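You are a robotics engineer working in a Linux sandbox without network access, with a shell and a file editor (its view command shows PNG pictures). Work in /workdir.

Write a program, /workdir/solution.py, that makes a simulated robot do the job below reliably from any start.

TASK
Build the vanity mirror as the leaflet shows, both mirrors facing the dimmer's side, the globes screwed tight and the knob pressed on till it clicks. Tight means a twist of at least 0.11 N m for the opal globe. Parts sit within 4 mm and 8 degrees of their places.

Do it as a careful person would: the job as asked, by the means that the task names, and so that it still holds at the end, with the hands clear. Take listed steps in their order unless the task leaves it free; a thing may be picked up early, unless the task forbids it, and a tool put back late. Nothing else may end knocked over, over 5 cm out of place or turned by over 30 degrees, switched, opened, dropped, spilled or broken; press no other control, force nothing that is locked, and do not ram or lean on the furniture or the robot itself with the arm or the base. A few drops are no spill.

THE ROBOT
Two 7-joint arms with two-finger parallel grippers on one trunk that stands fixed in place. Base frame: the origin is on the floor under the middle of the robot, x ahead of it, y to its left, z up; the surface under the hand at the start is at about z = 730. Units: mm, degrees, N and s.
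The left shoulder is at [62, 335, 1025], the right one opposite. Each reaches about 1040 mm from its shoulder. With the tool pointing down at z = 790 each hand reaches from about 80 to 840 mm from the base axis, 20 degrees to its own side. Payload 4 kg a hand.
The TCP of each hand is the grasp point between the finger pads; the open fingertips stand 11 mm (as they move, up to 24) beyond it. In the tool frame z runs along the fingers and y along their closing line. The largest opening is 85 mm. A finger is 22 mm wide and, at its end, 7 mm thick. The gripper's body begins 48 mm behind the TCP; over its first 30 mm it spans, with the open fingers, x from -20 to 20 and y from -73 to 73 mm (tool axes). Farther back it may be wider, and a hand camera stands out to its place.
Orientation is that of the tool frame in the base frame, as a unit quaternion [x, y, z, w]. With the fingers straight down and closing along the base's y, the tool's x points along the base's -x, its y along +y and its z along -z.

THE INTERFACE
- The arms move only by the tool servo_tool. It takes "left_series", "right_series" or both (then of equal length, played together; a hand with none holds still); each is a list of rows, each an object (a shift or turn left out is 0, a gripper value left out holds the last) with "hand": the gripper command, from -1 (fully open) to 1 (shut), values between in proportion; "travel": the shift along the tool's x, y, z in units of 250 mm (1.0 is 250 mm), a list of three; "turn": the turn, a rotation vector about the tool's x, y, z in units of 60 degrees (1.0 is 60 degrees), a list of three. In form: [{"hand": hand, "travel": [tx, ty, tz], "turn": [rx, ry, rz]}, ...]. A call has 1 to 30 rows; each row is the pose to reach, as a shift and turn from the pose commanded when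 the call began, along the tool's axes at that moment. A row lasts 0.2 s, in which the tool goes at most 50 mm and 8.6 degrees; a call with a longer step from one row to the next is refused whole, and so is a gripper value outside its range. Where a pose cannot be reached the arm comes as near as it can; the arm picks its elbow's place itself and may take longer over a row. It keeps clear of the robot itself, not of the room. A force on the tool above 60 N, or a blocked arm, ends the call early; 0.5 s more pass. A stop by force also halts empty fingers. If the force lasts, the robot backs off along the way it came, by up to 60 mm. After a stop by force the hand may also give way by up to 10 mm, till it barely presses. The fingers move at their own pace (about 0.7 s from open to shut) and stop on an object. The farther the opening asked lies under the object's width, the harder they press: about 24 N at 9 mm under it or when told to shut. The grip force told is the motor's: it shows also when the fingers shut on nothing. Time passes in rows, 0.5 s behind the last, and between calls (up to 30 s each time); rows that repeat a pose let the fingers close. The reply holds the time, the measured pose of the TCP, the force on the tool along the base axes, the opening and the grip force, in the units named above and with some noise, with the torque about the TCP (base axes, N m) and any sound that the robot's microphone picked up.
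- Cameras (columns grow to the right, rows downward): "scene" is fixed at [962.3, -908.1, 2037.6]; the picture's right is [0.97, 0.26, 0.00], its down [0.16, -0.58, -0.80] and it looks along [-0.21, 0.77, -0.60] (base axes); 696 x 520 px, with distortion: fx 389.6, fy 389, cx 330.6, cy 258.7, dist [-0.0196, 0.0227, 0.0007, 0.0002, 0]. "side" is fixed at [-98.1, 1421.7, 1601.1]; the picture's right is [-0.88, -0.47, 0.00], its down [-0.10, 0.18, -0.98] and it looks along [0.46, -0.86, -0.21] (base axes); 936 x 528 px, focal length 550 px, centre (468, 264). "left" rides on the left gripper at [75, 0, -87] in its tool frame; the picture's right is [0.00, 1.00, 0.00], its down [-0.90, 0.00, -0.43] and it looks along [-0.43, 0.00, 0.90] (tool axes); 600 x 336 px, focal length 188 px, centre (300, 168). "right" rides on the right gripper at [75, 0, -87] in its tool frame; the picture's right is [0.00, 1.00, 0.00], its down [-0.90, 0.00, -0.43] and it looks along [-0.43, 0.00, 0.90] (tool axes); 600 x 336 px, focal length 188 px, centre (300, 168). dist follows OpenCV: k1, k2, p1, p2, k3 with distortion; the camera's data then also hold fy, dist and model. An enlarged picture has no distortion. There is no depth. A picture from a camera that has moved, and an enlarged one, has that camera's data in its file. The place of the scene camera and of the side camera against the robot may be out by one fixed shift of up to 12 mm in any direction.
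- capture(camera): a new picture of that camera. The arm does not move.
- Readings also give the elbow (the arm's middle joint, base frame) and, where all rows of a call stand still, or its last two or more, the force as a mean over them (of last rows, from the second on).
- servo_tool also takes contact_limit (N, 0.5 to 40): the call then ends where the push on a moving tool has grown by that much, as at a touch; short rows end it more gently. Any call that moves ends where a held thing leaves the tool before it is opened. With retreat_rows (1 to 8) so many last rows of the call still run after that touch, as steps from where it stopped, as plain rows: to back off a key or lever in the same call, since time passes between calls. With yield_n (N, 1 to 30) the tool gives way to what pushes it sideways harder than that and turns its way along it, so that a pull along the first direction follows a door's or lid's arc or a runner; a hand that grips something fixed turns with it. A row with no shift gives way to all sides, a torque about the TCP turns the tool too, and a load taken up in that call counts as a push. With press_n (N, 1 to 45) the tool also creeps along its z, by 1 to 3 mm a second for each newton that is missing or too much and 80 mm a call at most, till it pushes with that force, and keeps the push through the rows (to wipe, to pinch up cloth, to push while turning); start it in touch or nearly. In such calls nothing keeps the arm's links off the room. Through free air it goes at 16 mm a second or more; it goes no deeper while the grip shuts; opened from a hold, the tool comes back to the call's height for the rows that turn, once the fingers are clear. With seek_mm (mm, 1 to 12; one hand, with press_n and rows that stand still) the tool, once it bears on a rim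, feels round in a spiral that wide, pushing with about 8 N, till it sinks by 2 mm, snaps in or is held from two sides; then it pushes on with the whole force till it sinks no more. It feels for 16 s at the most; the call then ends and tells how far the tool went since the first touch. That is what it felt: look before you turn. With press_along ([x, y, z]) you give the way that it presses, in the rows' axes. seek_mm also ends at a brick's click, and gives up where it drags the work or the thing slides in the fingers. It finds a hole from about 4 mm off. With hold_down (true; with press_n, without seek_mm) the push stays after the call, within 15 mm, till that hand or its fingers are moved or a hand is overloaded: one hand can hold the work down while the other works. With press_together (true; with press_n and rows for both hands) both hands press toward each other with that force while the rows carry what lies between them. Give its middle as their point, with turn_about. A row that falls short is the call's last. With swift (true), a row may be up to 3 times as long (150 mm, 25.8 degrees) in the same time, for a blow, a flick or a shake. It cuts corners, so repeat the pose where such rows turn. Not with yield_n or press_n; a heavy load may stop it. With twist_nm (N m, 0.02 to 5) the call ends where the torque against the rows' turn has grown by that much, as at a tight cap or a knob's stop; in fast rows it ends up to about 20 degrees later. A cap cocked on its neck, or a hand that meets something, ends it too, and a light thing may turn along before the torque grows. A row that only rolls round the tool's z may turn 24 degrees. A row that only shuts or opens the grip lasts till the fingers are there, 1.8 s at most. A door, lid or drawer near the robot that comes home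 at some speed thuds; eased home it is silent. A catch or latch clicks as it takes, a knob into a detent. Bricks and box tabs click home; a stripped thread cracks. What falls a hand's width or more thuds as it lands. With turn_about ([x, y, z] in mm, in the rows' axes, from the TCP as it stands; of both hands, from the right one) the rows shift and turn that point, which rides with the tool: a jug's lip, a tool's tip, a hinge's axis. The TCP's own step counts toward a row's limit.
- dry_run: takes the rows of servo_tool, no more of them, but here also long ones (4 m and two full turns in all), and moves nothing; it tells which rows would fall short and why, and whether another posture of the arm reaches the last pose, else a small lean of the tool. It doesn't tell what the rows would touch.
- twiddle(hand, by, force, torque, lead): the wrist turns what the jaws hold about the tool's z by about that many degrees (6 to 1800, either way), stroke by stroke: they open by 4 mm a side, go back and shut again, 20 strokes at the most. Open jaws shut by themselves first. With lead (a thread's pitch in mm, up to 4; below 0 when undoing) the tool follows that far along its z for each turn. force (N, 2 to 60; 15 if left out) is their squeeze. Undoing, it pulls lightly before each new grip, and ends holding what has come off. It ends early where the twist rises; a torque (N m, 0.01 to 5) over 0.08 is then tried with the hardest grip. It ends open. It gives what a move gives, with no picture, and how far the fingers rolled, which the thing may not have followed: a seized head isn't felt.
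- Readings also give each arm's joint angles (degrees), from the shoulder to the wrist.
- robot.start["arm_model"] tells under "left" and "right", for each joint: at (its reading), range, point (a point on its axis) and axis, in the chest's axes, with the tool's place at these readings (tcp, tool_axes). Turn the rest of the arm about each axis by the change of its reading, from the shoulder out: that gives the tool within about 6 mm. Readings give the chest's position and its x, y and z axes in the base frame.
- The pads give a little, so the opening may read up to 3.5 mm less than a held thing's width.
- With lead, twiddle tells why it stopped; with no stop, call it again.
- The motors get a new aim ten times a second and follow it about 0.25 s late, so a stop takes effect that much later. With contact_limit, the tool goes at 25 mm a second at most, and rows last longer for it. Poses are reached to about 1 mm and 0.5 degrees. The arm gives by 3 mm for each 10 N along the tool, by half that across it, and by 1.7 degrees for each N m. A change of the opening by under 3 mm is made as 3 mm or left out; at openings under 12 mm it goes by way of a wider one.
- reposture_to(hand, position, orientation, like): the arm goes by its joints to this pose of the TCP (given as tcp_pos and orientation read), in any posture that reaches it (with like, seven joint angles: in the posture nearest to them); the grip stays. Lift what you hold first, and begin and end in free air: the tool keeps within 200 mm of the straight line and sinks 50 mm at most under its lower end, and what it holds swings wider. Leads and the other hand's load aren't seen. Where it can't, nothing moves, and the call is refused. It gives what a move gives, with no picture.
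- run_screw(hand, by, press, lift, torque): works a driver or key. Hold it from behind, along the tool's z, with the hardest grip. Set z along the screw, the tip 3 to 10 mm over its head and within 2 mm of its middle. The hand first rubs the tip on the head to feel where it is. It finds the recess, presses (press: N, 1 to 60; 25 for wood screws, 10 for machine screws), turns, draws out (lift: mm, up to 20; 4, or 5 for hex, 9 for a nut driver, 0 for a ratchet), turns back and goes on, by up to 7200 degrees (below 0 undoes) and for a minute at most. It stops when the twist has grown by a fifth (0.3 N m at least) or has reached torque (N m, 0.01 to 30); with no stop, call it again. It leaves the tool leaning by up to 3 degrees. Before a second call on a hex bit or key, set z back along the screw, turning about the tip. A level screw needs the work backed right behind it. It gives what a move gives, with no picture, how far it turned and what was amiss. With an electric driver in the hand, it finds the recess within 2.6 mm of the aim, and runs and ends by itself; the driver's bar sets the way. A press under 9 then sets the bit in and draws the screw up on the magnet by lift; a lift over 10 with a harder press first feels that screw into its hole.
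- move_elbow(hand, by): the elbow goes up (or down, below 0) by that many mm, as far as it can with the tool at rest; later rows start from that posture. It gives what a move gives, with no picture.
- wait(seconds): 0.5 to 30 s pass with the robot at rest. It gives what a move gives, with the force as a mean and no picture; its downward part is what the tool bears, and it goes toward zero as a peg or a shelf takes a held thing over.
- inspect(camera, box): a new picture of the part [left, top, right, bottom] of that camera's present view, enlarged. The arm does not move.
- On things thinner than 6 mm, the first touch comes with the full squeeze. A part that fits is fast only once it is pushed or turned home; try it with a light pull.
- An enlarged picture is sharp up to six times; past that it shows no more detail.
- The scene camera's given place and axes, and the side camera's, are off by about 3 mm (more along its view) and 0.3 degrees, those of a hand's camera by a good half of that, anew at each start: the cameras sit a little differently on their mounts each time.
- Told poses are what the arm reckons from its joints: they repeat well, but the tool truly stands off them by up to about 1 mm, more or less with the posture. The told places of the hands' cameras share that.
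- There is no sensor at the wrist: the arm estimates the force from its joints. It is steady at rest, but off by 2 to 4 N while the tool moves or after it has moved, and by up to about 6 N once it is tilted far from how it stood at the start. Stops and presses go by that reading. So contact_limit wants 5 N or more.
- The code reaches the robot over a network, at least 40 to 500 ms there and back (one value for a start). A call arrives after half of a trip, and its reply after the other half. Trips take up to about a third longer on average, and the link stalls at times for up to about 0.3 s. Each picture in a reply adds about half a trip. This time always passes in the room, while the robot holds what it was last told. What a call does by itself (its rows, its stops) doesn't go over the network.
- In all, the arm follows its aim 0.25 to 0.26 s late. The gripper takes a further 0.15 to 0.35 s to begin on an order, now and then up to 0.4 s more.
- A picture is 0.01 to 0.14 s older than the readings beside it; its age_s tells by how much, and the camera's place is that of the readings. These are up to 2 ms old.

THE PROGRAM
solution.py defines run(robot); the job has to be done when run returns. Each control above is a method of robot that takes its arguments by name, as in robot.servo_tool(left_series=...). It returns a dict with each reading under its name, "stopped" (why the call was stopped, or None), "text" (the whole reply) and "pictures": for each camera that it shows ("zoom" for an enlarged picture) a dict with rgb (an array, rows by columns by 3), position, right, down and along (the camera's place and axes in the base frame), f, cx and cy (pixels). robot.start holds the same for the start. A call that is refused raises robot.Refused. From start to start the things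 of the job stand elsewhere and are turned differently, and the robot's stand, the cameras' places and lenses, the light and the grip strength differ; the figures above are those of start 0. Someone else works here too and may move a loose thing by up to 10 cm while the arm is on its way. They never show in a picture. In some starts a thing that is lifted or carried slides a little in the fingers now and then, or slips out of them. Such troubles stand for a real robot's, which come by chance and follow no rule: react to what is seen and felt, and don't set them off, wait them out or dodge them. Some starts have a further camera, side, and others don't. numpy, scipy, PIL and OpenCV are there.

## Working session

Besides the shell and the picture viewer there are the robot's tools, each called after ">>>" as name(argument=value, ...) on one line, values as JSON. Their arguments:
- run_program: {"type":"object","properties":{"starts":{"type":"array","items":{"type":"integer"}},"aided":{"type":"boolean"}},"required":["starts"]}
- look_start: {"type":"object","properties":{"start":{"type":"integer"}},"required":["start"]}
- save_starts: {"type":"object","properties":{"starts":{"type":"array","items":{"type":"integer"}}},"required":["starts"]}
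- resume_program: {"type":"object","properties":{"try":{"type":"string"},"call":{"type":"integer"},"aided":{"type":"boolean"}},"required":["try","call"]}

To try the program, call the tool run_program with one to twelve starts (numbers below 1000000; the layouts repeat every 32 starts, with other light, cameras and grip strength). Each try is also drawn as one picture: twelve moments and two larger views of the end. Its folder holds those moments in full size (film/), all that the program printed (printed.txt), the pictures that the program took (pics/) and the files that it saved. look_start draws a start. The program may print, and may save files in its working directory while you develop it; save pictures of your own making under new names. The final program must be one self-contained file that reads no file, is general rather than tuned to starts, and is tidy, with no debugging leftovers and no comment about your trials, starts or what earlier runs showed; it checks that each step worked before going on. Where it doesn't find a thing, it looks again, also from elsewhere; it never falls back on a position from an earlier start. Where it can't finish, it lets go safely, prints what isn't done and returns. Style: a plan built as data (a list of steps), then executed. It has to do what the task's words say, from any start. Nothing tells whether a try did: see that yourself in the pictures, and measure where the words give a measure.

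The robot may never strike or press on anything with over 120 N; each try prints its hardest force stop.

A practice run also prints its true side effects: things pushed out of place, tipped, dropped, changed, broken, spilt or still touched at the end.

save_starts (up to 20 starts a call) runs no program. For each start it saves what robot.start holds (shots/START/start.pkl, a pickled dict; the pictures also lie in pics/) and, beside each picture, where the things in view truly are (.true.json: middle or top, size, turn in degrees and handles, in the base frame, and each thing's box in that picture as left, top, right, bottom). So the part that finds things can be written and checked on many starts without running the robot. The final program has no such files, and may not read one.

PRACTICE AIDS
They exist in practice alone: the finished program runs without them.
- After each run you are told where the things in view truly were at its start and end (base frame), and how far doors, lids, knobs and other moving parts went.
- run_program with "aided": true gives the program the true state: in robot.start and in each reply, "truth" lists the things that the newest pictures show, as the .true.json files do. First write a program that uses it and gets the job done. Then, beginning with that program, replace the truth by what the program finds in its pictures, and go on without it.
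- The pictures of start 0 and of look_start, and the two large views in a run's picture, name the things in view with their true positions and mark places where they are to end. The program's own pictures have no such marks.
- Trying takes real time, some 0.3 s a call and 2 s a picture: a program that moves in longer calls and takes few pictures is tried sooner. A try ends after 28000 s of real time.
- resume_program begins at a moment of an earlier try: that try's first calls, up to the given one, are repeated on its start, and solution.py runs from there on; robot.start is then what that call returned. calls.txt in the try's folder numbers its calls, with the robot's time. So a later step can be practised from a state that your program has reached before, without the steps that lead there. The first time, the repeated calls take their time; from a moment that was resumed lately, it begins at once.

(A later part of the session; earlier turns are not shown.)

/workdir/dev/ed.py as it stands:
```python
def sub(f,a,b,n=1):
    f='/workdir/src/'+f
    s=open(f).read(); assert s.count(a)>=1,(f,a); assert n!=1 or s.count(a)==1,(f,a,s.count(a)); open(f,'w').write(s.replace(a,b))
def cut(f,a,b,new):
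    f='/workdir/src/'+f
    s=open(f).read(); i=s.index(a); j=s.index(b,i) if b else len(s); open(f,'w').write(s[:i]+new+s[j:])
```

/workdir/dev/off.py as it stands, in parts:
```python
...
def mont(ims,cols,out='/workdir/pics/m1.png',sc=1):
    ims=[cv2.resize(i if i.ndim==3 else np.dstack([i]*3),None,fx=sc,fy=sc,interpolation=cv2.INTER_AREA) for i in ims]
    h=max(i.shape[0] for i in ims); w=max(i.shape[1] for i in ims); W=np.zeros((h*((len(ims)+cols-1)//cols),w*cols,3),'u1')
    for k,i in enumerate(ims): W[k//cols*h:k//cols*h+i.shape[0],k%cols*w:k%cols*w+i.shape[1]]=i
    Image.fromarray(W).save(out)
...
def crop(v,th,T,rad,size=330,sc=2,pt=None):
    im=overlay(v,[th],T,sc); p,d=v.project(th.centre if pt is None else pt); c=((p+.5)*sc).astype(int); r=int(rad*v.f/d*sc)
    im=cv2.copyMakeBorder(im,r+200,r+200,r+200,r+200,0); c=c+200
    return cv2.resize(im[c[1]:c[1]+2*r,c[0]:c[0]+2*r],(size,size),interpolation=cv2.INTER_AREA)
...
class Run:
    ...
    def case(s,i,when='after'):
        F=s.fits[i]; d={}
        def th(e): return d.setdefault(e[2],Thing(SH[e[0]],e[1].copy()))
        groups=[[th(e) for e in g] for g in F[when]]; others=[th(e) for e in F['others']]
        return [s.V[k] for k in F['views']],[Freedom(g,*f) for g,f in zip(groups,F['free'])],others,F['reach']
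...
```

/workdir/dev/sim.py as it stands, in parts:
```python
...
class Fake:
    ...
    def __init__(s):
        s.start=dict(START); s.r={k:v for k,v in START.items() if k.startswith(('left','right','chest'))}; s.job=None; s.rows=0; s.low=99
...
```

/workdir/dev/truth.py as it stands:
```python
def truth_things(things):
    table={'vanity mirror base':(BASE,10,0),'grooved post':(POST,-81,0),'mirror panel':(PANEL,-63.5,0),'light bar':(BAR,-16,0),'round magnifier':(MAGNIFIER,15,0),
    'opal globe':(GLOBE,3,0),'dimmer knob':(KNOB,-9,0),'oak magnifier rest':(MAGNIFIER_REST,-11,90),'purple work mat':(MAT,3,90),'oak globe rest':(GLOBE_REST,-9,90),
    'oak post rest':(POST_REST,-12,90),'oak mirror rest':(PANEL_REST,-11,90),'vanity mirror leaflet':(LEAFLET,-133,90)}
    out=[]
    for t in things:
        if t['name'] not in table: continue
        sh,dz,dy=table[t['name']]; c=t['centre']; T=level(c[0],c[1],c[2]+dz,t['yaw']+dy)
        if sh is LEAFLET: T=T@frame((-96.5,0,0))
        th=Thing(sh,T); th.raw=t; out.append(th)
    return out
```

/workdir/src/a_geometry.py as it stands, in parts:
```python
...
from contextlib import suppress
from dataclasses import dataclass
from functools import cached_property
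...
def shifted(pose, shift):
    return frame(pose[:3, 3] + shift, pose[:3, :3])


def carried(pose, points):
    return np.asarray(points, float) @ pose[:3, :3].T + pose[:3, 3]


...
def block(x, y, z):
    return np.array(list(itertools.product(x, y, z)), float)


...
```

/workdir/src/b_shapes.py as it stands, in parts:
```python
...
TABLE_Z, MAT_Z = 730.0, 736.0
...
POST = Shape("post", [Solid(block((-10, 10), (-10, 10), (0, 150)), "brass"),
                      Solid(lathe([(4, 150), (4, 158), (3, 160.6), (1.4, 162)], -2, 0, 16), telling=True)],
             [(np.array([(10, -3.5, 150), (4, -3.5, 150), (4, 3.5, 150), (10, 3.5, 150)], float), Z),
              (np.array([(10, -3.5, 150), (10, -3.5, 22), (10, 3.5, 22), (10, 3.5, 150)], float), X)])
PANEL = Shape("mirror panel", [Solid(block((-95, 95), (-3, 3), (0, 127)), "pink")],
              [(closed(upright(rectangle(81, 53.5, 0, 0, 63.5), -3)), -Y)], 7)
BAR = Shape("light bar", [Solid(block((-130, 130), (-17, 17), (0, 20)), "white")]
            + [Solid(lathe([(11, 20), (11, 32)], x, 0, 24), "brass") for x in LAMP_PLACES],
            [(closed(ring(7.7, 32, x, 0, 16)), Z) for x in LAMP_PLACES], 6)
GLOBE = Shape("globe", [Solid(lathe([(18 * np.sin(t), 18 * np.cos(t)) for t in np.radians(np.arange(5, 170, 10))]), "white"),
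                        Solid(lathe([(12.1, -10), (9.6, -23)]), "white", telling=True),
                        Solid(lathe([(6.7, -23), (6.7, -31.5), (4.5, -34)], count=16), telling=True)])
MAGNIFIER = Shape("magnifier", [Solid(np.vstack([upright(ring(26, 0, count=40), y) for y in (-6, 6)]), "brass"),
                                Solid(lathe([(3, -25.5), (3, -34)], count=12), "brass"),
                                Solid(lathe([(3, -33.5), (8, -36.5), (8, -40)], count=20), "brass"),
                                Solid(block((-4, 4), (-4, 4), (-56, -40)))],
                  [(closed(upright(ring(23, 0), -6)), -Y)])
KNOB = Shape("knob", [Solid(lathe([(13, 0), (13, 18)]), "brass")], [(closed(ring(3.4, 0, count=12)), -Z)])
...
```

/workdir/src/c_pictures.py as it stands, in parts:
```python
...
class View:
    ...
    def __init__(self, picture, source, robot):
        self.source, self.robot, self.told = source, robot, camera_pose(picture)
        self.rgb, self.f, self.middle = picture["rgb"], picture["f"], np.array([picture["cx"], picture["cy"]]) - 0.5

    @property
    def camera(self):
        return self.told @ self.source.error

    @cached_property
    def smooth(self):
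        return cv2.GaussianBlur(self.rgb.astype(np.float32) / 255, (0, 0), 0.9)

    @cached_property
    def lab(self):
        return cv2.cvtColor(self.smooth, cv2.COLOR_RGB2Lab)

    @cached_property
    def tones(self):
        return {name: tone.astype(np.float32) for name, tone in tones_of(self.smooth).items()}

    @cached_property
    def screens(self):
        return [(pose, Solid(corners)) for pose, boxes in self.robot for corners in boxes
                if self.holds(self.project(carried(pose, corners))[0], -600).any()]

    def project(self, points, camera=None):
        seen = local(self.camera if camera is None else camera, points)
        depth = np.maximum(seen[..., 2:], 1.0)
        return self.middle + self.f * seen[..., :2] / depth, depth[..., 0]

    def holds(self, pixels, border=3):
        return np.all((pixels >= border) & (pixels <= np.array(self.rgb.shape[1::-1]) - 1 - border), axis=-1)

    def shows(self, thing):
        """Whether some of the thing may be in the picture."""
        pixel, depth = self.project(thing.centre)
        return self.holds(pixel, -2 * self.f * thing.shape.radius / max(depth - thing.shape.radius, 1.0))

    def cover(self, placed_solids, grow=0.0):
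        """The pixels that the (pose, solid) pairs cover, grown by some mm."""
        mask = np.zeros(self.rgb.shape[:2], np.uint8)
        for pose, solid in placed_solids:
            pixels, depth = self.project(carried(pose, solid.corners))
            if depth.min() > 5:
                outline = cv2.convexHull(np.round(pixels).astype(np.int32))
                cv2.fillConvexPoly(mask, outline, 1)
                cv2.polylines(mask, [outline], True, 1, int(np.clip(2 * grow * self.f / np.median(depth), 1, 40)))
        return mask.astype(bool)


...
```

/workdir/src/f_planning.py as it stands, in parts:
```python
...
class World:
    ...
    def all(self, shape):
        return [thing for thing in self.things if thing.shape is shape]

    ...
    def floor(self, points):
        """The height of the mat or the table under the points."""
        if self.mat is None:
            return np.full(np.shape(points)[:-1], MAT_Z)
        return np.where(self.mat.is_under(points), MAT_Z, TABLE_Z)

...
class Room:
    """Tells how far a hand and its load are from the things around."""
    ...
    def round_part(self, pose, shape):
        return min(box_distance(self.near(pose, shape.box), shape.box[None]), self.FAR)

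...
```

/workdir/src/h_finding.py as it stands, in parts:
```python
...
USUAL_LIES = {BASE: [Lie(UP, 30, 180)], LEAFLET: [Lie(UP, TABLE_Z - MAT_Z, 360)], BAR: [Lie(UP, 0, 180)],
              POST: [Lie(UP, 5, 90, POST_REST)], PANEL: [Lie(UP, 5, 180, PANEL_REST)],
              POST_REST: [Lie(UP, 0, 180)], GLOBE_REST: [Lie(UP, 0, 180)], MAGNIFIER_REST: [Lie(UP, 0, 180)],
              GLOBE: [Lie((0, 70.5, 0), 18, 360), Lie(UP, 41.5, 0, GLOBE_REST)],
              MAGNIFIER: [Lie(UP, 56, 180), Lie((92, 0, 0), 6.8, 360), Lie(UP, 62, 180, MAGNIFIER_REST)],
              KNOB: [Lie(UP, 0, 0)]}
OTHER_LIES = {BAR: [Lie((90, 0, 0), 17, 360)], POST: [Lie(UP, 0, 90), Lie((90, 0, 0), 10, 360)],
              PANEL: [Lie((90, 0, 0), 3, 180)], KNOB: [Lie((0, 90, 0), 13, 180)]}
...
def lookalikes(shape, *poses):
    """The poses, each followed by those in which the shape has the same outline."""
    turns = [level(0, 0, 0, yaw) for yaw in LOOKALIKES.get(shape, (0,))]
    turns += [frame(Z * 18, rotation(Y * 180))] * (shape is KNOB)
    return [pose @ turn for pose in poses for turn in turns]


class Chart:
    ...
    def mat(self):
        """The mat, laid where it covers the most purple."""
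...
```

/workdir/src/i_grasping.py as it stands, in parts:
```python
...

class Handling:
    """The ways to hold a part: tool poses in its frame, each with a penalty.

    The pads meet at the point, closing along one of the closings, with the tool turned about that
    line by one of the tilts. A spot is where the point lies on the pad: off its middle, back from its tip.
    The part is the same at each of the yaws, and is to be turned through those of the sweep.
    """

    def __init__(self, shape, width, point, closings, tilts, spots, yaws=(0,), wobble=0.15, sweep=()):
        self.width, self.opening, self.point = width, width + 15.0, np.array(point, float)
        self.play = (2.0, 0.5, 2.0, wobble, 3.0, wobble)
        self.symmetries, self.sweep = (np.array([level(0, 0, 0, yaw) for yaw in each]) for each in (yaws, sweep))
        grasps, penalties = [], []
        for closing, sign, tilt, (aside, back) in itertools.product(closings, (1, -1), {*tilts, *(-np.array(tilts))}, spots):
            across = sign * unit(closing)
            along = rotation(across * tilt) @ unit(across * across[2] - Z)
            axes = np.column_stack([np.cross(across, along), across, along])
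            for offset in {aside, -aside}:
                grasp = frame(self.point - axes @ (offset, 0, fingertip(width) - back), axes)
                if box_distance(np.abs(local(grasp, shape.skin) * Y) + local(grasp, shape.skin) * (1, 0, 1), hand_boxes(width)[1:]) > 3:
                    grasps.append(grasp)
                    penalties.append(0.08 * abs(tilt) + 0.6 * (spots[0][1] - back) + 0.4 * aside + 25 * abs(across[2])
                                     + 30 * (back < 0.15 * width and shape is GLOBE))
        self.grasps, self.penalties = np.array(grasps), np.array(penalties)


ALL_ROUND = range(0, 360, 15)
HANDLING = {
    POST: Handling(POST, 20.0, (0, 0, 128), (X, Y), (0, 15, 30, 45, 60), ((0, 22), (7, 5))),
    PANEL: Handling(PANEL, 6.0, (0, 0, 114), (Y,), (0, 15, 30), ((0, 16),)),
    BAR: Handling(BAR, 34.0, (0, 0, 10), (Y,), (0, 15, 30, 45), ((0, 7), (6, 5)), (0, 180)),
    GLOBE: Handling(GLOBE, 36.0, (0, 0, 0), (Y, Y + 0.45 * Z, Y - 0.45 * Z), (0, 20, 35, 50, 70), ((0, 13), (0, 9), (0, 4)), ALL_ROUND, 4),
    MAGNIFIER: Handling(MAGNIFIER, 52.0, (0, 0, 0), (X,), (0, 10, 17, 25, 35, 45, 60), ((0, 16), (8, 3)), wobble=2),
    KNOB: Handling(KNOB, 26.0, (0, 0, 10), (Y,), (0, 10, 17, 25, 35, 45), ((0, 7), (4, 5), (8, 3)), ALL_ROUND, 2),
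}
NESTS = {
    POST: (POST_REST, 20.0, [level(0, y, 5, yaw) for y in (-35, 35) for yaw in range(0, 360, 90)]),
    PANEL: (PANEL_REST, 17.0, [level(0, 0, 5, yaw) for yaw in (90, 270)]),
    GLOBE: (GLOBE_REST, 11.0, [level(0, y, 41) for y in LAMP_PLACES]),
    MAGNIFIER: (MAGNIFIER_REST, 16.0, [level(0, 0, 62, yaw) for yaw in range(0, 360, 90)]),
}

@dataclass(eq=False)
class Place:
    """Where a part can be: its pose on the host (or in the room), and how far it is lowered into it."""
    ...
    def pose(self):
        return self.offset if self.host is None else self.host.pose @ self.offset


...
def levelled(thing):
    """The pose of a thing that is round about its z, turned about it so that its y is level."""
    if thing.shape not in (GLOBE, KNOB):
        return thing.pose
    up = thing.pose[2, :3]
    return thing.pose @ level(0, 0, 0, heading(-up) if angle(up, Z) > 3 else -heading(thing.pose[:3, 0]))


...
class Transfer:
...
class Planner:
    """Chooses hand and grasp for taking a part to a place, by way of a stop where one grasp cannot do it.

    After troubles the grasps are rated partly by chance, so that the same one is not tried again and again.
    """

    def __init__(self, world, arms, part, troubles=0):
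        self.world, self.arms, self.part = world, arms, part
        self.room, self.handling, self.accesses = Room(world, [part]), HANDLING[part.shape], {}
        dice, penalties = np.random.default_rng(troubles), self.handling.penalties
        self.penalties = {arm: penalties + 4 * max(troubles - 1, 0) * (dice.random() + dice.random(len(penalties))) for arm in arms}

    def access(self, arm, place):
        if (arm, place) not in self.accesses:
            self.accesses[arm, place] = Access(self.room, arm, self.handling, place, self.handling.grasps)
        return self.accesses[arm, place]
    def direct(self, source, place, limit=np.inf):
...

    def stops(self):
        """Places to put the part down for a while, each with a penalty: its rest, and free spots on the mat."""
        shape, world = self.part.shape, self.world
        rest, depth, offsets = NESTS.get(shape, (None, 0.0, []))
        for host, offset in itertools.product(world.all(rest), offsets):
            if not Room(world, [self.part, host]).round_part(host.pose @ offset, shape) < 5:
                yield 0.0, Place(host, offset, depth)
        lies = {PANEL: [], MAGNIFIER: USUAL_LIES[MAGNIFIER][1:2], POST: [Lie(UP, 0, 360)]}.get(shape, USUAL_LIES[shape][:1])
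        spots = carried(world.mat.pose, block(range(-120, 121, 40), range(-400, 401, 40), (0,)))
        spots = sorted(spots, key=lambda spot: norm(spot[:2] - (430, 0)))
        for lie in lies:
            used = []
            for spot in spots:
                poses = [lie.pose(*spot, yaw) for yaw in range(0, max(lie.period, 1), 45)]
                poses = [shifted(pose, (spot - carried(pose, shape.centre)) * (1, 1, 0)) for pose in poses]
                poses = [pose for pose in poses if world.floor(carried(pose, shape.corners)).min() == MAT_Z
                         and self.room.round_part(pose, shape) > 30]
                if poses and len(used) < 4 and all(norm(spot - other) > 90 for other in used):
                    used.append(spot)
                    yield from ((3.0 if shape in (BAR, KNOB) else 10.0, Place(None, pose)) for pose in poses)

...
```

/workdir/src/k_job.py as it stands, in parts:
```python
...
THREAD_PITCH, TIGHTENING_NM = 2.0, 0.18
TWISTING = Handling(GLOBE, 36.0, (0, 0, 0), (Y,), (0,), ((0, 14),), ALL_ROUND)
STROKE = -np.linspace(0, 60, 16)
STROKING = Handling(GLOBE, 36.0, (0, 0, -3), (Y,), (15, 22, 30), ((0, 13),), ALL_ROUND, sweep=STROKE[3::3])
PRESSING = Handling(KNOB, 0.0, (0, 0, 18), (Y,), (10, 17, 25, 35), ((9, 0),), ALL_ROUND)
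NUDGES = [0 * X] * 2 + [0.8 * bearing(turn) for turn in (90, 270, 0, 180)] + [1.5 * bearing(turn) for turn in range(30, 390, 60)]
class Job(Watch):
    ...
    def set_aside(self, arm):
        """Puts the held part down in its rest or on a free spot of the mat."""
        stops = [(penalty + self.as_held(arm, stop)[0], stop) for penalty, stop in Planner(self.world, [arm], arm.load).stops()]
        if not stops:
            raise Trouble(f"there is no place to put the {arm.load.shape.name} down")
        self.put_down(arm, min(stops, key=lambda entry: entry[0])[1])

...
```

```bash
cd /workdir; export PYTHONPATH=$PYTHONPATH:/workdir/dev; python - <<'E'
from ed import *
sub('a_geometry.py','from dataclasses import dataclass','from dataclasses import dataclass, replace')
cut('i_grasping.py','class Handling:','    def __init__(self, shape, width','''class Handling:
    """The ways to hold a part: tool poses in its frame, each with a penalty.

    The pads meet at the point, closing along one of the closings, with the tool turned about that line by
    one of the tilts. A spot is where the point lies on the pad (off its middle, back from its tip) and a penalty.
    The part is the same at each of the yaws, and is to be turned through those of the sweep.
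    """

''')
sub('i_grasping.py','for closing, sign, tilt, (aside, back) in','for closing, sign, tilt, (aside, back, penalty) in')
cut('i_grasping.py','                    penalties.append(0.08','        self.grasps, self.penalties','''                    penalties.append(penalty + 0.08 * abs(tilt) + 25 * abs(across[2]))
''')
cut('i_grasping.py','HANDLING = {','NESTS = {','''HANDLING = {
    POST: Handling(POST, 20.0, (0, 0, 128), (X, Y), range(0, 91, 15), ((0, 22, 0), (7, 5, 13))),
    PANEL: Handling(PANEL, 6.0, (0, 0, 114), (Y,), (0, 15, 30), ((0, 16, 0),)),
    BAR: Handling(BAR, 34.0, (0, 0, 10), (Y,), (0, 15, 30, 45), ((0, 7, 0), (6, 5, 4), (0, 1.5, 15)), (0, 180)),
    GLOBE: Handling(GLOBE, 36.0, (0, 0, 0), (Y, Y + 0.45 * Z, Y - 0.45 * Z), (0, 20, 35, 50, 70, 85, 100),
                    ((0, 13, 0), (0, 9, 2.5), (0, 4, 35)), ALL_ROUND, 4),
    MAGNIFIER: Handling(MAGNIFIER, 52.0, (0, 0, 0), (X,), (0, 10, 17, 25, 35, 45, 60, 75, 90, 105),
                        ((0, 16, 0), (8, 3, 11), (0, 3, 11)), wobble=2),
    KNOB: Handling(KNOB, 26.0, (0, 0, 10), (Y,), (0, 10, 17, 25, 35, 45, 60, 90, 135, 180),
                   ((0, 7, 0), (4, 5, 3), (8, 3, 6), (0, 2, 15)), ALL_ROUND, 2),
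}
''')
sub('k_job.py','(0,), ((0, 14),), ALL_ROUND)','(0,), ((0, 14, 0),), ALL_ROUND)')
sub('k_job.py','((0, 13),), ALL_ROUND, sweep','((0, 13, 0),), ALL_ROUND, sweep')
sub('k_job.py','((9, 0),), ALL_ROUND)','((9, 0, 0),), ALL_ROUND)')
cut('i_grasping.py','    def stops(self):',None,'''    @cached_property
    def stops(self):
        """Places to put the part down for a while, each with a penalty: its rest, and free spots on the mat."""
        shape, world = self.part.shape, self.world
        rest, depth, offsets = NESTS.get(shape, (None, 0.0, []))
        stops = [(0.0, Place(host, offset, depth)) for host, offset in itertools.product(world.all(rest), offsets)
                 if Room(world, [self.part, host]).round_part(host.pose @ offset, shape) > 5]
        spots = carried(world.mat.pose, block(range(-120, 121, 40), range(-400, 401, 40), (0,)))
        spots = sorted(spots, key=lambda spot: norm(spot[:2] - (430, 0)))
        for penalty, lie in PAUSES[shape]:
            used = []
            for spot in spots:
                if len(used) < 5 and all(norm(spot - other) > 110 for other in used):
                    poses = [lie.pose(*spot, yaw) for yaw in range(0, max(lie.period, 1), 45)]
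                    poses = [shifted(pose, (spot - carried(pose, shape.centre)) * (1, 1, 0)) for pose in poses]
                    poses = [pose for pose in poses if world.floor(carried(pose, shape.corners)).min() == MAT_Z
                             and self.room.round_part(pose, shape) > 30]
                    used += [spot] if poses else []
                    stops += [(penalty, Place(None, pose)) for pose in lookalikes(shape, *poses)]
        return stops

    def chain(self, source, place, stops, limit=np.inf):
        """The first transfer of the cheapest way with at most so many stops; its cost is that of the whole way."""
        best = self.direct(source, place, limit)
        for penalty, stop in self.stops if stops else ():
            spare = best.cost - penalty - self.STOP_COST
            first = self.direct(source, stop, spare) if spare > 0 else Transfer()
            if first.arm and (onward := self.chain(stop, place, stops - 1, spare - first.cost)).arm:
                best = replace(first, cost=first.cost + onward.cost + penalty + self.STOP_COST)
        return best

    def plan(self, place):
        """The next transfer on the part's way to the place."""
        source = Place(None, levelled(self.part), 20.0)
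        best = self.chain(source, place, 1)
        return best if best.arm else self.chain(source, place, 2)
''')
sub('i_grasping.py','''    After troubles the grasps are rated partly by chance, so that the same one is not tried again and again.
    """
''','''    After troubles the grasps are rated partly by chance, so that the same one is not tried again and again.
    """

    STOP_COST = 28.0
''')
sub('i_grasping.py','by way of a stop where','by way of stops where')
sub('i_grasping.py','''@dataclass(eq=False)
class Place:''','''PAUSES = {POST: [(10, OTHER_LIES[POST][0]), (30, OTHER_LIES[POST][1])], PANEL: [], BAR: [(3, USUAL_LIES[BAR][0])],
          GLOBE: [(10, USUAL_LIES[GLOBE][0])], MAGNIFIER: [(20, USUAL_LIES[MAGNIFIER][1])],
          KNOB: [(3, USUAL_LIES[KNOB][0]), (30, OTHER_LIES[KNOB][0])]}


@dataclass(eq=False)
class Place:''')
sub('i_grasping.py','''}


PAUSES''','''}
PAUSES''')
sub('k_job.py','arm.load).stops()]','arm.load).stops]')
E
export OMP_NUM_THREADS=1 OPENBLAS_NUM_THREADS=1; (for s in 1 6 7 8 9 ; do python dev/sim.py $s $((s+1)); done > /tmp/s0.txt 2>&1 &) ; for s in 21 22 25 30 35; do python dev/sim.py $s $((s+1)); done > /tmp/s1.txt 2>&1; sleep 15; cat /tmp/s0.txt /tmp/s1.txt | cut -c1-330
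```

```text
1 ok | post0 post0 mirr0 ligh0 glob35 glob54 glob35 glob42 magn>mat90 magn>rest35 magn25 knob35 | [] 14s 717
6 FAIL lay the light bar on the posts: no grasp takes the light bar to its place [array([ 431., -101.,  752.])] base [466.5  57.4 766. ] yaw -136.3 tilt 0.0 | post0 post0 mirr0 | [] 1s 200
7 FAIL lay the light bar on the posts: no grasp takes the light bar to its place [array([ 594., -319.,  746.])] base [541.3 194.9 766. ] yaw -10.4 tilt 0.0 | post0 post0 mirr0 | [] 1s 200
8 ok | post0 post0 mirr0 ligh0 glob35 glob35 glob50 glob70 magn>mat75 magn>rest35 magn25 knob17 | [] 13s 723
9 ok | post0 post15 mirr15 ligh0 glob35 glob50 glob70 LEAN glob50 LEAN magn25 knob17 | [] 14s 628
21 ok | post0 post0 mirr0 ligh0 glob35 glob42 glob70 glob42 magn>mat90 magn35 knob17 | [] 15s 673
22 ok | post0 post0 mirr0 ligh0 glob20 glob50 glob70 glob54 magn>rest10 magn25 knob17 | [] 10s 679
25 FAIL set globe 4 in its socket: no grasp takes the globe to its place [array([ 219., -284.,  745.])] base [330.7 -79.8 766. ] yaw -99.9 tilt 0.0 | post0 post0 mirr0 ligh0 glob20 glob50 glob70 | [] 7s 436
30 ok | post0 post0 mirr0 ligh0 glob20 glob70 glob70 glob70 magn>mat90 magn45 knob17 | [] 14s 675
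35 ok | post0 post0 mirr0 ligh0 glob35 glob35 glob42 glob54 magn>mat90 magn35 knob17 | [] 19s 671
```

```bash
cd /workdir; sed -n '362,400p;478,520p' runs/020_start6/debug.txt | cut -c1-175
```

```text
751     best#610+5 v153+3 globe s389 e0.85 m0.79 q0.68 648.9,228.6,970.3 y-127.0 t0.1 mv 2.3/0.6 T -0.1,-0.4,0.2 y-155 t8
751     fit#615 v153+3 globe s399 e0.83 m0.78 q0.66 648.5,229.0,970.0 y-127.6 t0.8 mv 0.7/0.9 T -0.5,-0.1,-0.0 y-155 t8
751     fit#615 v153+3 base s1942 e0.79 m0.71 q0.72 624.3,194.0,766.2 y23.8 t0.1 mv 0.3/0.2 T -0.7,1.0,0.7 y24 t0
751 lower (call 361) right  
756   call 363 servo_tool {'contact_limit': 6.0} stop: stopped in row 5 (right hand): the force on the tool changed by as much as  heard: None pos [646.8, 214.6, 968.5] F [-1.
756 sight (call 363) right 
756     best#616+5 v156+3 globe s394 e0.82 m0.73 q0.65 648.9,227.8,959.9 y-126.5 t0.8 mv 1.0/0.8 T -0.1,-1.1,0.9 y-153 t8
756     fit#621 v156+3 globe s399 e0.82 m0.75 q0.64 648.5,228.1,959.6 y-126.8 t0.3 mv 0.6/0.6 T -0.5,-0.9,0.5 y-153 t8
756     fit#621 v156+3 base s1966 e0.79 m0.68 q0.72 624.4,194.0,766.3 y23.8 t0.1 mv 0.3/0.1 T -0.7,1.0,0.8 y24 t0
759 sight (call 367) right 
759     best#622+5 v159+3 globe s395 e0.85 m0.78 q0.68 648.9,228.0,973.3 y-126.9 t0.9 mv 0.8/0.6 T -0.1,-0.9,0.2 y-153 t8
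759     fit#627 v159+3 globe s403 e0.83 m0.78 q0.67 648.5,228.4,972.7 y-127.0 t0.3 mv 0.8/0.7 T -0.5,-0.5,-0.3 y-153 t8
759     fit#627 v159+3 base s1958 e0.79 m0.72 q0.72 624.5,194.1,766.2 y23.8 t0.1 mv 0.2/0.1 T -0.6,1.1,0.7 y24 t0
762 sight (call 372) right 
762     best#628+5 v162+3 globe s401 e0.86 m0.79 q0.68 648.3,228.1,969.4 y-126.1 t0.1 mv 1.2/0.6 T -0.6,-0.9,0.4 y-152 t8
762     fit#633 v162+3 globe s402 e0.85 m0.80 q0.68 648.0,228.4,969.1 y-126.6 t0.4 mv 0.6/0.7 T -1.0,-0.6,0.0 y-152 t8
762     fit#633 v162+3 base s1908 e0.79 m0.71 q0.72 624.3,193.8,766.2 y23.8 t0.1 mv 0.4/0.1 T -0.7,0.8,0.7 y24 t0
762 lower (call 375) right  
767   SHORT right call 377 6/0 goal 646.5,214.7,963.1 y28.1 t122.2 j0 [14.3, 55.4, -31.4, 65.9, -38.4, 29.7, 49.4] j [13.9, 56.2, -32.2, 66.1, -38.5, 28.9, 50.5] model [np.flo
767 sight (call 377) right 
767     best#634+5 v165+3 globe s395 e0.83 m0.73 q0.66 648.6,228.2,960.0 y-126.6 t0.7 mv 0.7/0.7 T 0.5,-0.7,1.0 y-152 t8
767     fit#639 v165+3 globe s402 e0.81 m0.75 q0.64 648.2,228.4,959.6 y-127.0 t1.0 mv 0.6/0.7 T 0.1,-0.6,0.5 y-152 t8
767     fit#639 v165+3 base s1960 e0.78 m0.68 q0.71 624.4,194.3,766.4 y23.7 t0.2 mv 0.7/0.2 T -0.6,1.3,0.9 y24 t0
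770   SHORT right call 381 5/0 goal 646.6,214.9,982.5 y28.0 t122.2 j0 [13.9, 56.2, -32.2, 66.1, -38.5, 28.9, 50.5] j [14.4, 55.2, -31.2, 65.6, -38.1, 30.1, 48.9] model [np.flo
770 sight (call 381) right 
770     best#640+5 v168+3 globe s401 e0.87 m0.79 q0.69 648.0,227.8,968.0 y-126.8 t0.5 mv 0.7/0.9 T -0.1,-1.2,0.9 y-152 t8
770     fit#645 v168+3 globe s408 e0.86 m0.79 q0.69 647.7,228.0,967.6 y-127.1 t0.7 mv 0.5/0.5 T -0.4,-1.1,0.6 y-152 t8
770     fit#645 v168+3 base s1894 e0.78 m0.70 q0.71 624.3,194.1,766.2 y23.8 t0.1 mv 0.3/0.1 T -0.7,1.1,0.7 y24 t0
774 sight (call 386) right 
774     best#646+5 v171+3 globe s405 e0.87 m0.83 q0.70 648.4,228.7,970.1 y-126.3 t0.4 mv 1.3/0.2 T 0.4,-0.3,0.0 y-151 t8
774     fit#651 v171+3 globe s402 e0.86 m0.82 q0.69 648.0,229.1,969.7 y-126.6 t0.2 mv 0.7/0.7 T -0.0,0.1,-0.3 y-151 t8
774     fit#651 v171+3 base s1912 e0.79 m0.72 q0.72 624.4,194.3,766.1 y23.8 t0.1 mv 0.2/0.1 T -0.6,1.3,0.6 y24 t0
774 lower (call 389) right  
778   call 391 servo_tool {'contact_limit': 6.0} stop: stopped in row 5 (right hand): the force on the tool changed by as much as  heard: None pos [647.6, 214.1, 968.5] F [-1.
778 sight (call 391) right 
778     best#652+5 v174+3 globe s396 e0.84 m0.75 q0.66 649.1,227.4,959.8 y-126.0 t0.2 mv 1.0/0.4 T 0.0,-0.6,0.7 y-150 t8
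778     fit#657 v174+3 globe s392 e0.82 m0.74 q0.65 648.6,227.7,959.3 y-126.4 t0.6 mv 0.7/0.6 T -0.4,-0.3,0.3 y-150 t8
778     fit#657 v174+3 base s1948 e0.79 m0.74 q0.72 624.2,194.4,766.3 y23.7 t0.1 mv 0.4/0.1 T -0.8,1.4,0.8 y24 t0
782 sight (call 395) right 
841     fit#759 v225+3 globe s403 e0.86 m0.79 q0.68 648.0,229.0,968.8 y-126.5 t0.6 mv 0.6/0.3 T -0.1,-0.9,-0.2 y-144 t9
841     fit#759 v225+3 base s1748 e0.79 m0.67 q0.72 624.4,194.1,766.0 y23.8 t0.1 mv 0.0/0.1 T -0.6,1.1,0.5 y24 t0
841 lower (call 473) right  
845   SHORT right call 475 5/0 goal 649.7,215.1,963.0 y35.8 t121.3 j0 [13.1, 59.8, -33.3, 58.1, -34.6, 39.4, 52.5] j [12.8, 60.4, -34.0, 58.5, -34.8, 38.6, 53.6] model [np.flo
845 sight (call 475) right 
845     best#760+5 v228+3 globe s405 e0.83 m0.70 q0.65 649.5,229.2,959.8 y-126.6 t1.0 mv 1.0/0.7 T -0.6,-0.8,0.7 y-144 t9
845     fit#765 v228+3 globe s395 e0.81 m0.72 q0.64 649.1,229.4,959.4 y-126.5 t1.2 mv 0.6/0.3 T -1.1,-0.6,0.4 y-144 t9
845     fit#765 v228+3 base s1792 e0.77 m0.66 q0.70 624.0,194.9,766.3 y23.7 t0.1 mv 0.9/0.1 T -1.0,1.9,0.8 y24 t0
848   SHORT right call 479 6/0 goal 649.4,215.5,982.2 y35.2 t121.0 j0 [12.8, 60.4, -34.0, 58.5, -34.8, 38.6, 53.6] j [13.2, 59.6, -33.2, 57.7, -34.3, 39.7, 52.1] model [np.flo
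848 sight (call 479) right 
848     best#766+5 v231+3 globe s401 e0.83 m0.71 q0.66 649.8,228.8,968.0 y-126.3 t0.8 mv 1.2/1.2 T -0.3,-1.1,-0.1 y-144 t8
848     fit#771 v231+3 globe s402 e0.82 m0.70 q0.65 649.3,229.1,967.7 y-126.3 t0.5 mv 0.6/0.8 T -0.8,-0.9,-0.3 y-144 t8
848     fit#771 v231+3 base s1758 e0.78 m0.69 q0.72 624.2,194.2,766.1 y23.7 t0.1 mv 0.7/0.1 T -0.8,1.2,0.6 y24 t0
852 sight (call 484) right 
852     best#772+5 v234+3 globe s400 e0.86 m0.77 q0.68 648.0,228.4,969.9 y-126.4 t0.9 mv 1.0/0.7 T 0.0,-0.4,-0.1 y-144 t8
852     fit#777 v234+3 globe s406 e0.84 m0.77 q0.67 647.4,228.8,969.5 y-126.8 t0.5 mv 0.8/0.8 T -0.5,-0.1,-0.6 y-144 t8
852     fit#777 v234+3 base s1764 e0.78 m0.68 q0.71 624.2,194.4,766.0 y23.7 t0.1 mv 0.2/0.1 T -0.8,1.4,0.5 y24 t0
852 lower (call 487) right  
856   call 489 servo_tool {'contact_limit': 6.0} stop: stopped in row 5 (right hand): the force on the tool changed by as much as  heard: None pos [649.2, 216.3, 968.3] F [-1.
856 sight (call 489) right 
856     best#778+5 v237+3 globe s394 e0.83 m0.70 q0.66 649.1,229.9,960.1 y-126.2 t1.1 mv 1.2/1.1 T 0.0,-1.0,0.1 y-143 t9
856     fit#783 v237+3 globe s400 e0.82 m0.71 q0.65 648.7,230.1,959.8 y-126.4 t0.8 mv 0.6/0.7 T -0.5,-0.9,-0.2 y-143 t9
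856     fit#783 v237+3 base s1753 e0.77 m0.62 q0.70 624.3,194.3,766.2 y23.8 t0.1 mv 0.3/0.1 T -0.7,1.3,0.7 y24 t0
859 sight (call 493) right 
859     best#784+5 v240+3 globe s403 e0.86 m0.75 q0.69 648.5,229.7,972.9 y-126.0 t1.0 mv 0.9/1.3 T -0.6,-1.2,-0.1 y-143 t8
859     fit#789 v240+3 globe s399 e0.84 m0.75 q0.68 648.0,230.1,972.4 y-125.8 t1.2 mv 0.8/0.3 T -1.1,-0.8,-0.6 y-143 t8
859     fit#789 v240+3 base s1719 e0.79 m0.66 q0.72 624.1,194.3,765.9 y23.8 t0.1 mv 0.3/0.2 T -0.9,1.3,0.4 y24 t0
863 sight (call 498) right 
863     best#790+5 v243+3 globe s374 e0.87 m0.80 q0.70 648.7,228.9,969.7 y-126.3 t0.8 mv 1.1/0.7 T -0.4,-0.9,0.6 y-144 t7
863     fit#795 v243+3 globe s379 e0.84 m0.78 q0.68 648.2,229.2,969.4 y-126.9 t0.2 mv 0.7/1.0 T -0.9,-0.8,0.3 y-144 t7
863     fit#795 v243+3 base s1785 e0.77 m0.66 q0.70 624.2,194.4,766.2 y23.8 t0.1 mv 0.2/0.1 T -0.8,1.4,0.7 y24 t0
863 lower (call 501) right  
868   call 503 servo_tool {'contact_limit': 6.0} stop: stopped in row 5 (right hand): the force on the tool changed by as much as  heard: None pos [646.9, 216.1, 968.7] F [-1.
868 sight (call 503) right 
868     best#796+5 v246+3 globe s364 e0.86 m0.84 q0.69 647.1,229.9,960.0 y-129.0 t6.8 mv 0.9/7.1 T -0.4,-0.3,0.1 y-143 t8
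868     best#801+29 v246+3 globe s361 e0.87 m0.84 q0.70 646.8,230.0,960.3 y-129.4 t8.1 mv 0.4/1.3 T -0.8,-0.1,0.3 y-143 t8
868     fit#830 v246+3 globe s354 e0.85 m0.84 q0.68 646.5,230.2,959.7 y-129.3 t8.9 mv 0.7/0.9 T -1.3,0.2,-0.2 y-143 t8
868     fit#830 v246+3 base s1773 e0.77 m0.64 q0.70 624.0,194.7,766.1 y23.7 t0.1 mv 0.4/0.1 T -1.0,1.7,0.6 y24 t0
873 sight (call 507) right 
873     best#831+5 v249+3 globe s368 e0.89 m0.80 q0.72 646.7,229.9,973.2 y-130.0 t8.9 mv 0.8/0.8 T -1.0,0.9,0.3 y-143 t8
873     fit#836 v249+3 globe s368 e0.88 m0.80 q0.71 646.3,230.1,972.9 y-130.6 t9.1 mv 0.6/0.8 T -1.5,1.1,-0.0 y-143 t8
873     fit#836 v249+3 base s1742 e0.78 m0.72 q0.71 624.4,194.3,765.9 y23.8 t0.1 mv 0.6/0.1 T -0.6,1.3,0.4 y24 t0
877 sight (call 512) right 
```

```bash
cd /workdir; export PYTHONPATH=$PYTHONPATH:/workdir/dev; sed -n '335,361p' runs/020_start6/debug.txt | cut -c1-150; python - <<'E'
from off import *
R=Run('020_start6')
V,Fr,O,_=R.case(615); g=Fr[0].things[0]
ims=[crop(v,g,O,45,420,3,pt=carried(g.pose,(0,0,-10))) for v in V]
V,Fr,O,_=R.case(836); g=Fr[0].things[0]
ims+=[crop(v,g,O,45,420,3,pt=carried(g.pose,(0,0,-10))) for v in V]
mont(ims,3)
E
```

```text
708   call 330 twiddle {'hand': 'left', 'by': 720, 'lead': 2.0, 'torque': 0.18, 'force': 15} stop: the twist at the wrist rose to the torque asked for
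711 check_seat (call 332) globe 
711     best#563+1 v142+2 globe s291 e0.87 m0.76 q0.70 584.8,198.6,949.9 y54.0 t0.1 mv 1.1/0.1 T -0.2,-0.4,0.9 y-160 t0
711     fit#564 v142+2 globe s291 e0.85 m0.76 q0.69 584.7,199.0,949.1 y54.0 t0.2 mv 0.9/0.1 T -0.4,0.1,0.0 y-160 t0
711     fit#564 v142+2 base s5335 e0.79 m0.85 q0.70 625.2,192.6,766.0 y23.9 t0.1 mv 0.3/0.1 T 0.2,-0.5,0.5 y24 t0
711 build_in (call 334) globe  
711 locate_base (call 334)
711     fit#565 v144+2 base s7119 e0.78 m0.81 q0.67 625.3,192.3,766.0 y23.9 t0.2 mv 0.3/0.2 T 0.3,-0.7,0.5 y24 t0
711   plan globe [ 616. -311.  752.] cost 22.5 cpu 0.3 right direct lean 30 tilt 42
711   plan globe [661. -51. 752.] cost 56.9 cpu 0.7 right direct lean 24 tilt 50
711 examine (call 336) globe
711 close_views (call 336) globe
726     best#566+14 v146+1 globe s161 e0.93 m0.79 q0.90 614.5,-303.3,754.4 y110.1 t68.2 mv 1.5/0.9 T -0.9,0.7,1.4 y-140 t69
728     best#580+1 v146+2 globe s325 e0.89 m0.81 q0.83 614.3,-303.2,753.8 y110.3 t68.6 mv 0.7/0.5 T -1.1,0.8,0.8 y-140 t69
728     best#581+13 v146+2 globe s326 e0.88 m0.83 q0.82 614.3,-303.2,753.7 y112.6 t68.7 mv 0.0/0.8 T -1.1,0.8,0.8 y-140 t69
728     best#594+6 v146+2 globe s325 e0.90 m0.81 q0.84 614.3,-303.2,753.7 y109.4 t68.6 mv 0.0/1.2 T -1.1,0.8,0.8 y-140 t69
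728     best#600+2 v146+2 globe s326 e0.90 m0.79 q0.84 614.3,-303.1,753.9 y111.3 t70.5 mv 0.2/0.8 T -0.9,0.9,1.2 y-140 t69
728   plan globe [ 617. -310.  751.] cost 24.5 cpu 0.2 right direct lean 17 tilt 54
728 pick_up (call 343) globe 
734     fit#602 v148+1 globe s145 e0.87 m0.73 q0.80 613.5,-302.8,753.9 y110.8 t70.5 mv 0.9/0.6 T -1.8,1.1,1.2 y-140 t69
738     fit#603 v149+1 globe s94 e0.96 m0.50 q0.83 613.8,-302.8,753.9 y110.7 t70.5 mv 0.3/0.1 T -1.5,1.1,1.2 y-140 t69
742 put_down (call 351) right 
747 sight (call 353) right 
747     best#604+5 v150+3 globe s400 e0.87 m0.78 q0.71 648.0,228.5,995.0 y-127.0 t2.9 mv 2.2/2.8 T 0.0,-0.9,-0.1 y-156 t5
747     fit#609 v150+3 globe s401 e0.80 m0.75 q0.66 647.4,229.2,993.6 y-127.6 t3.7 mv 1.7/1.0 T -0.6,-0.3,-1.4 y-156 t5
747     fit#609 v150+3 base s1755 e0.79 m0.74 q0.72 624.4,194.1,766.0 y23.8 t0.1 mv 2.0/0.2 T -0.6,1.1,0.5 y24 t0
751 sight (call 358) right 
```

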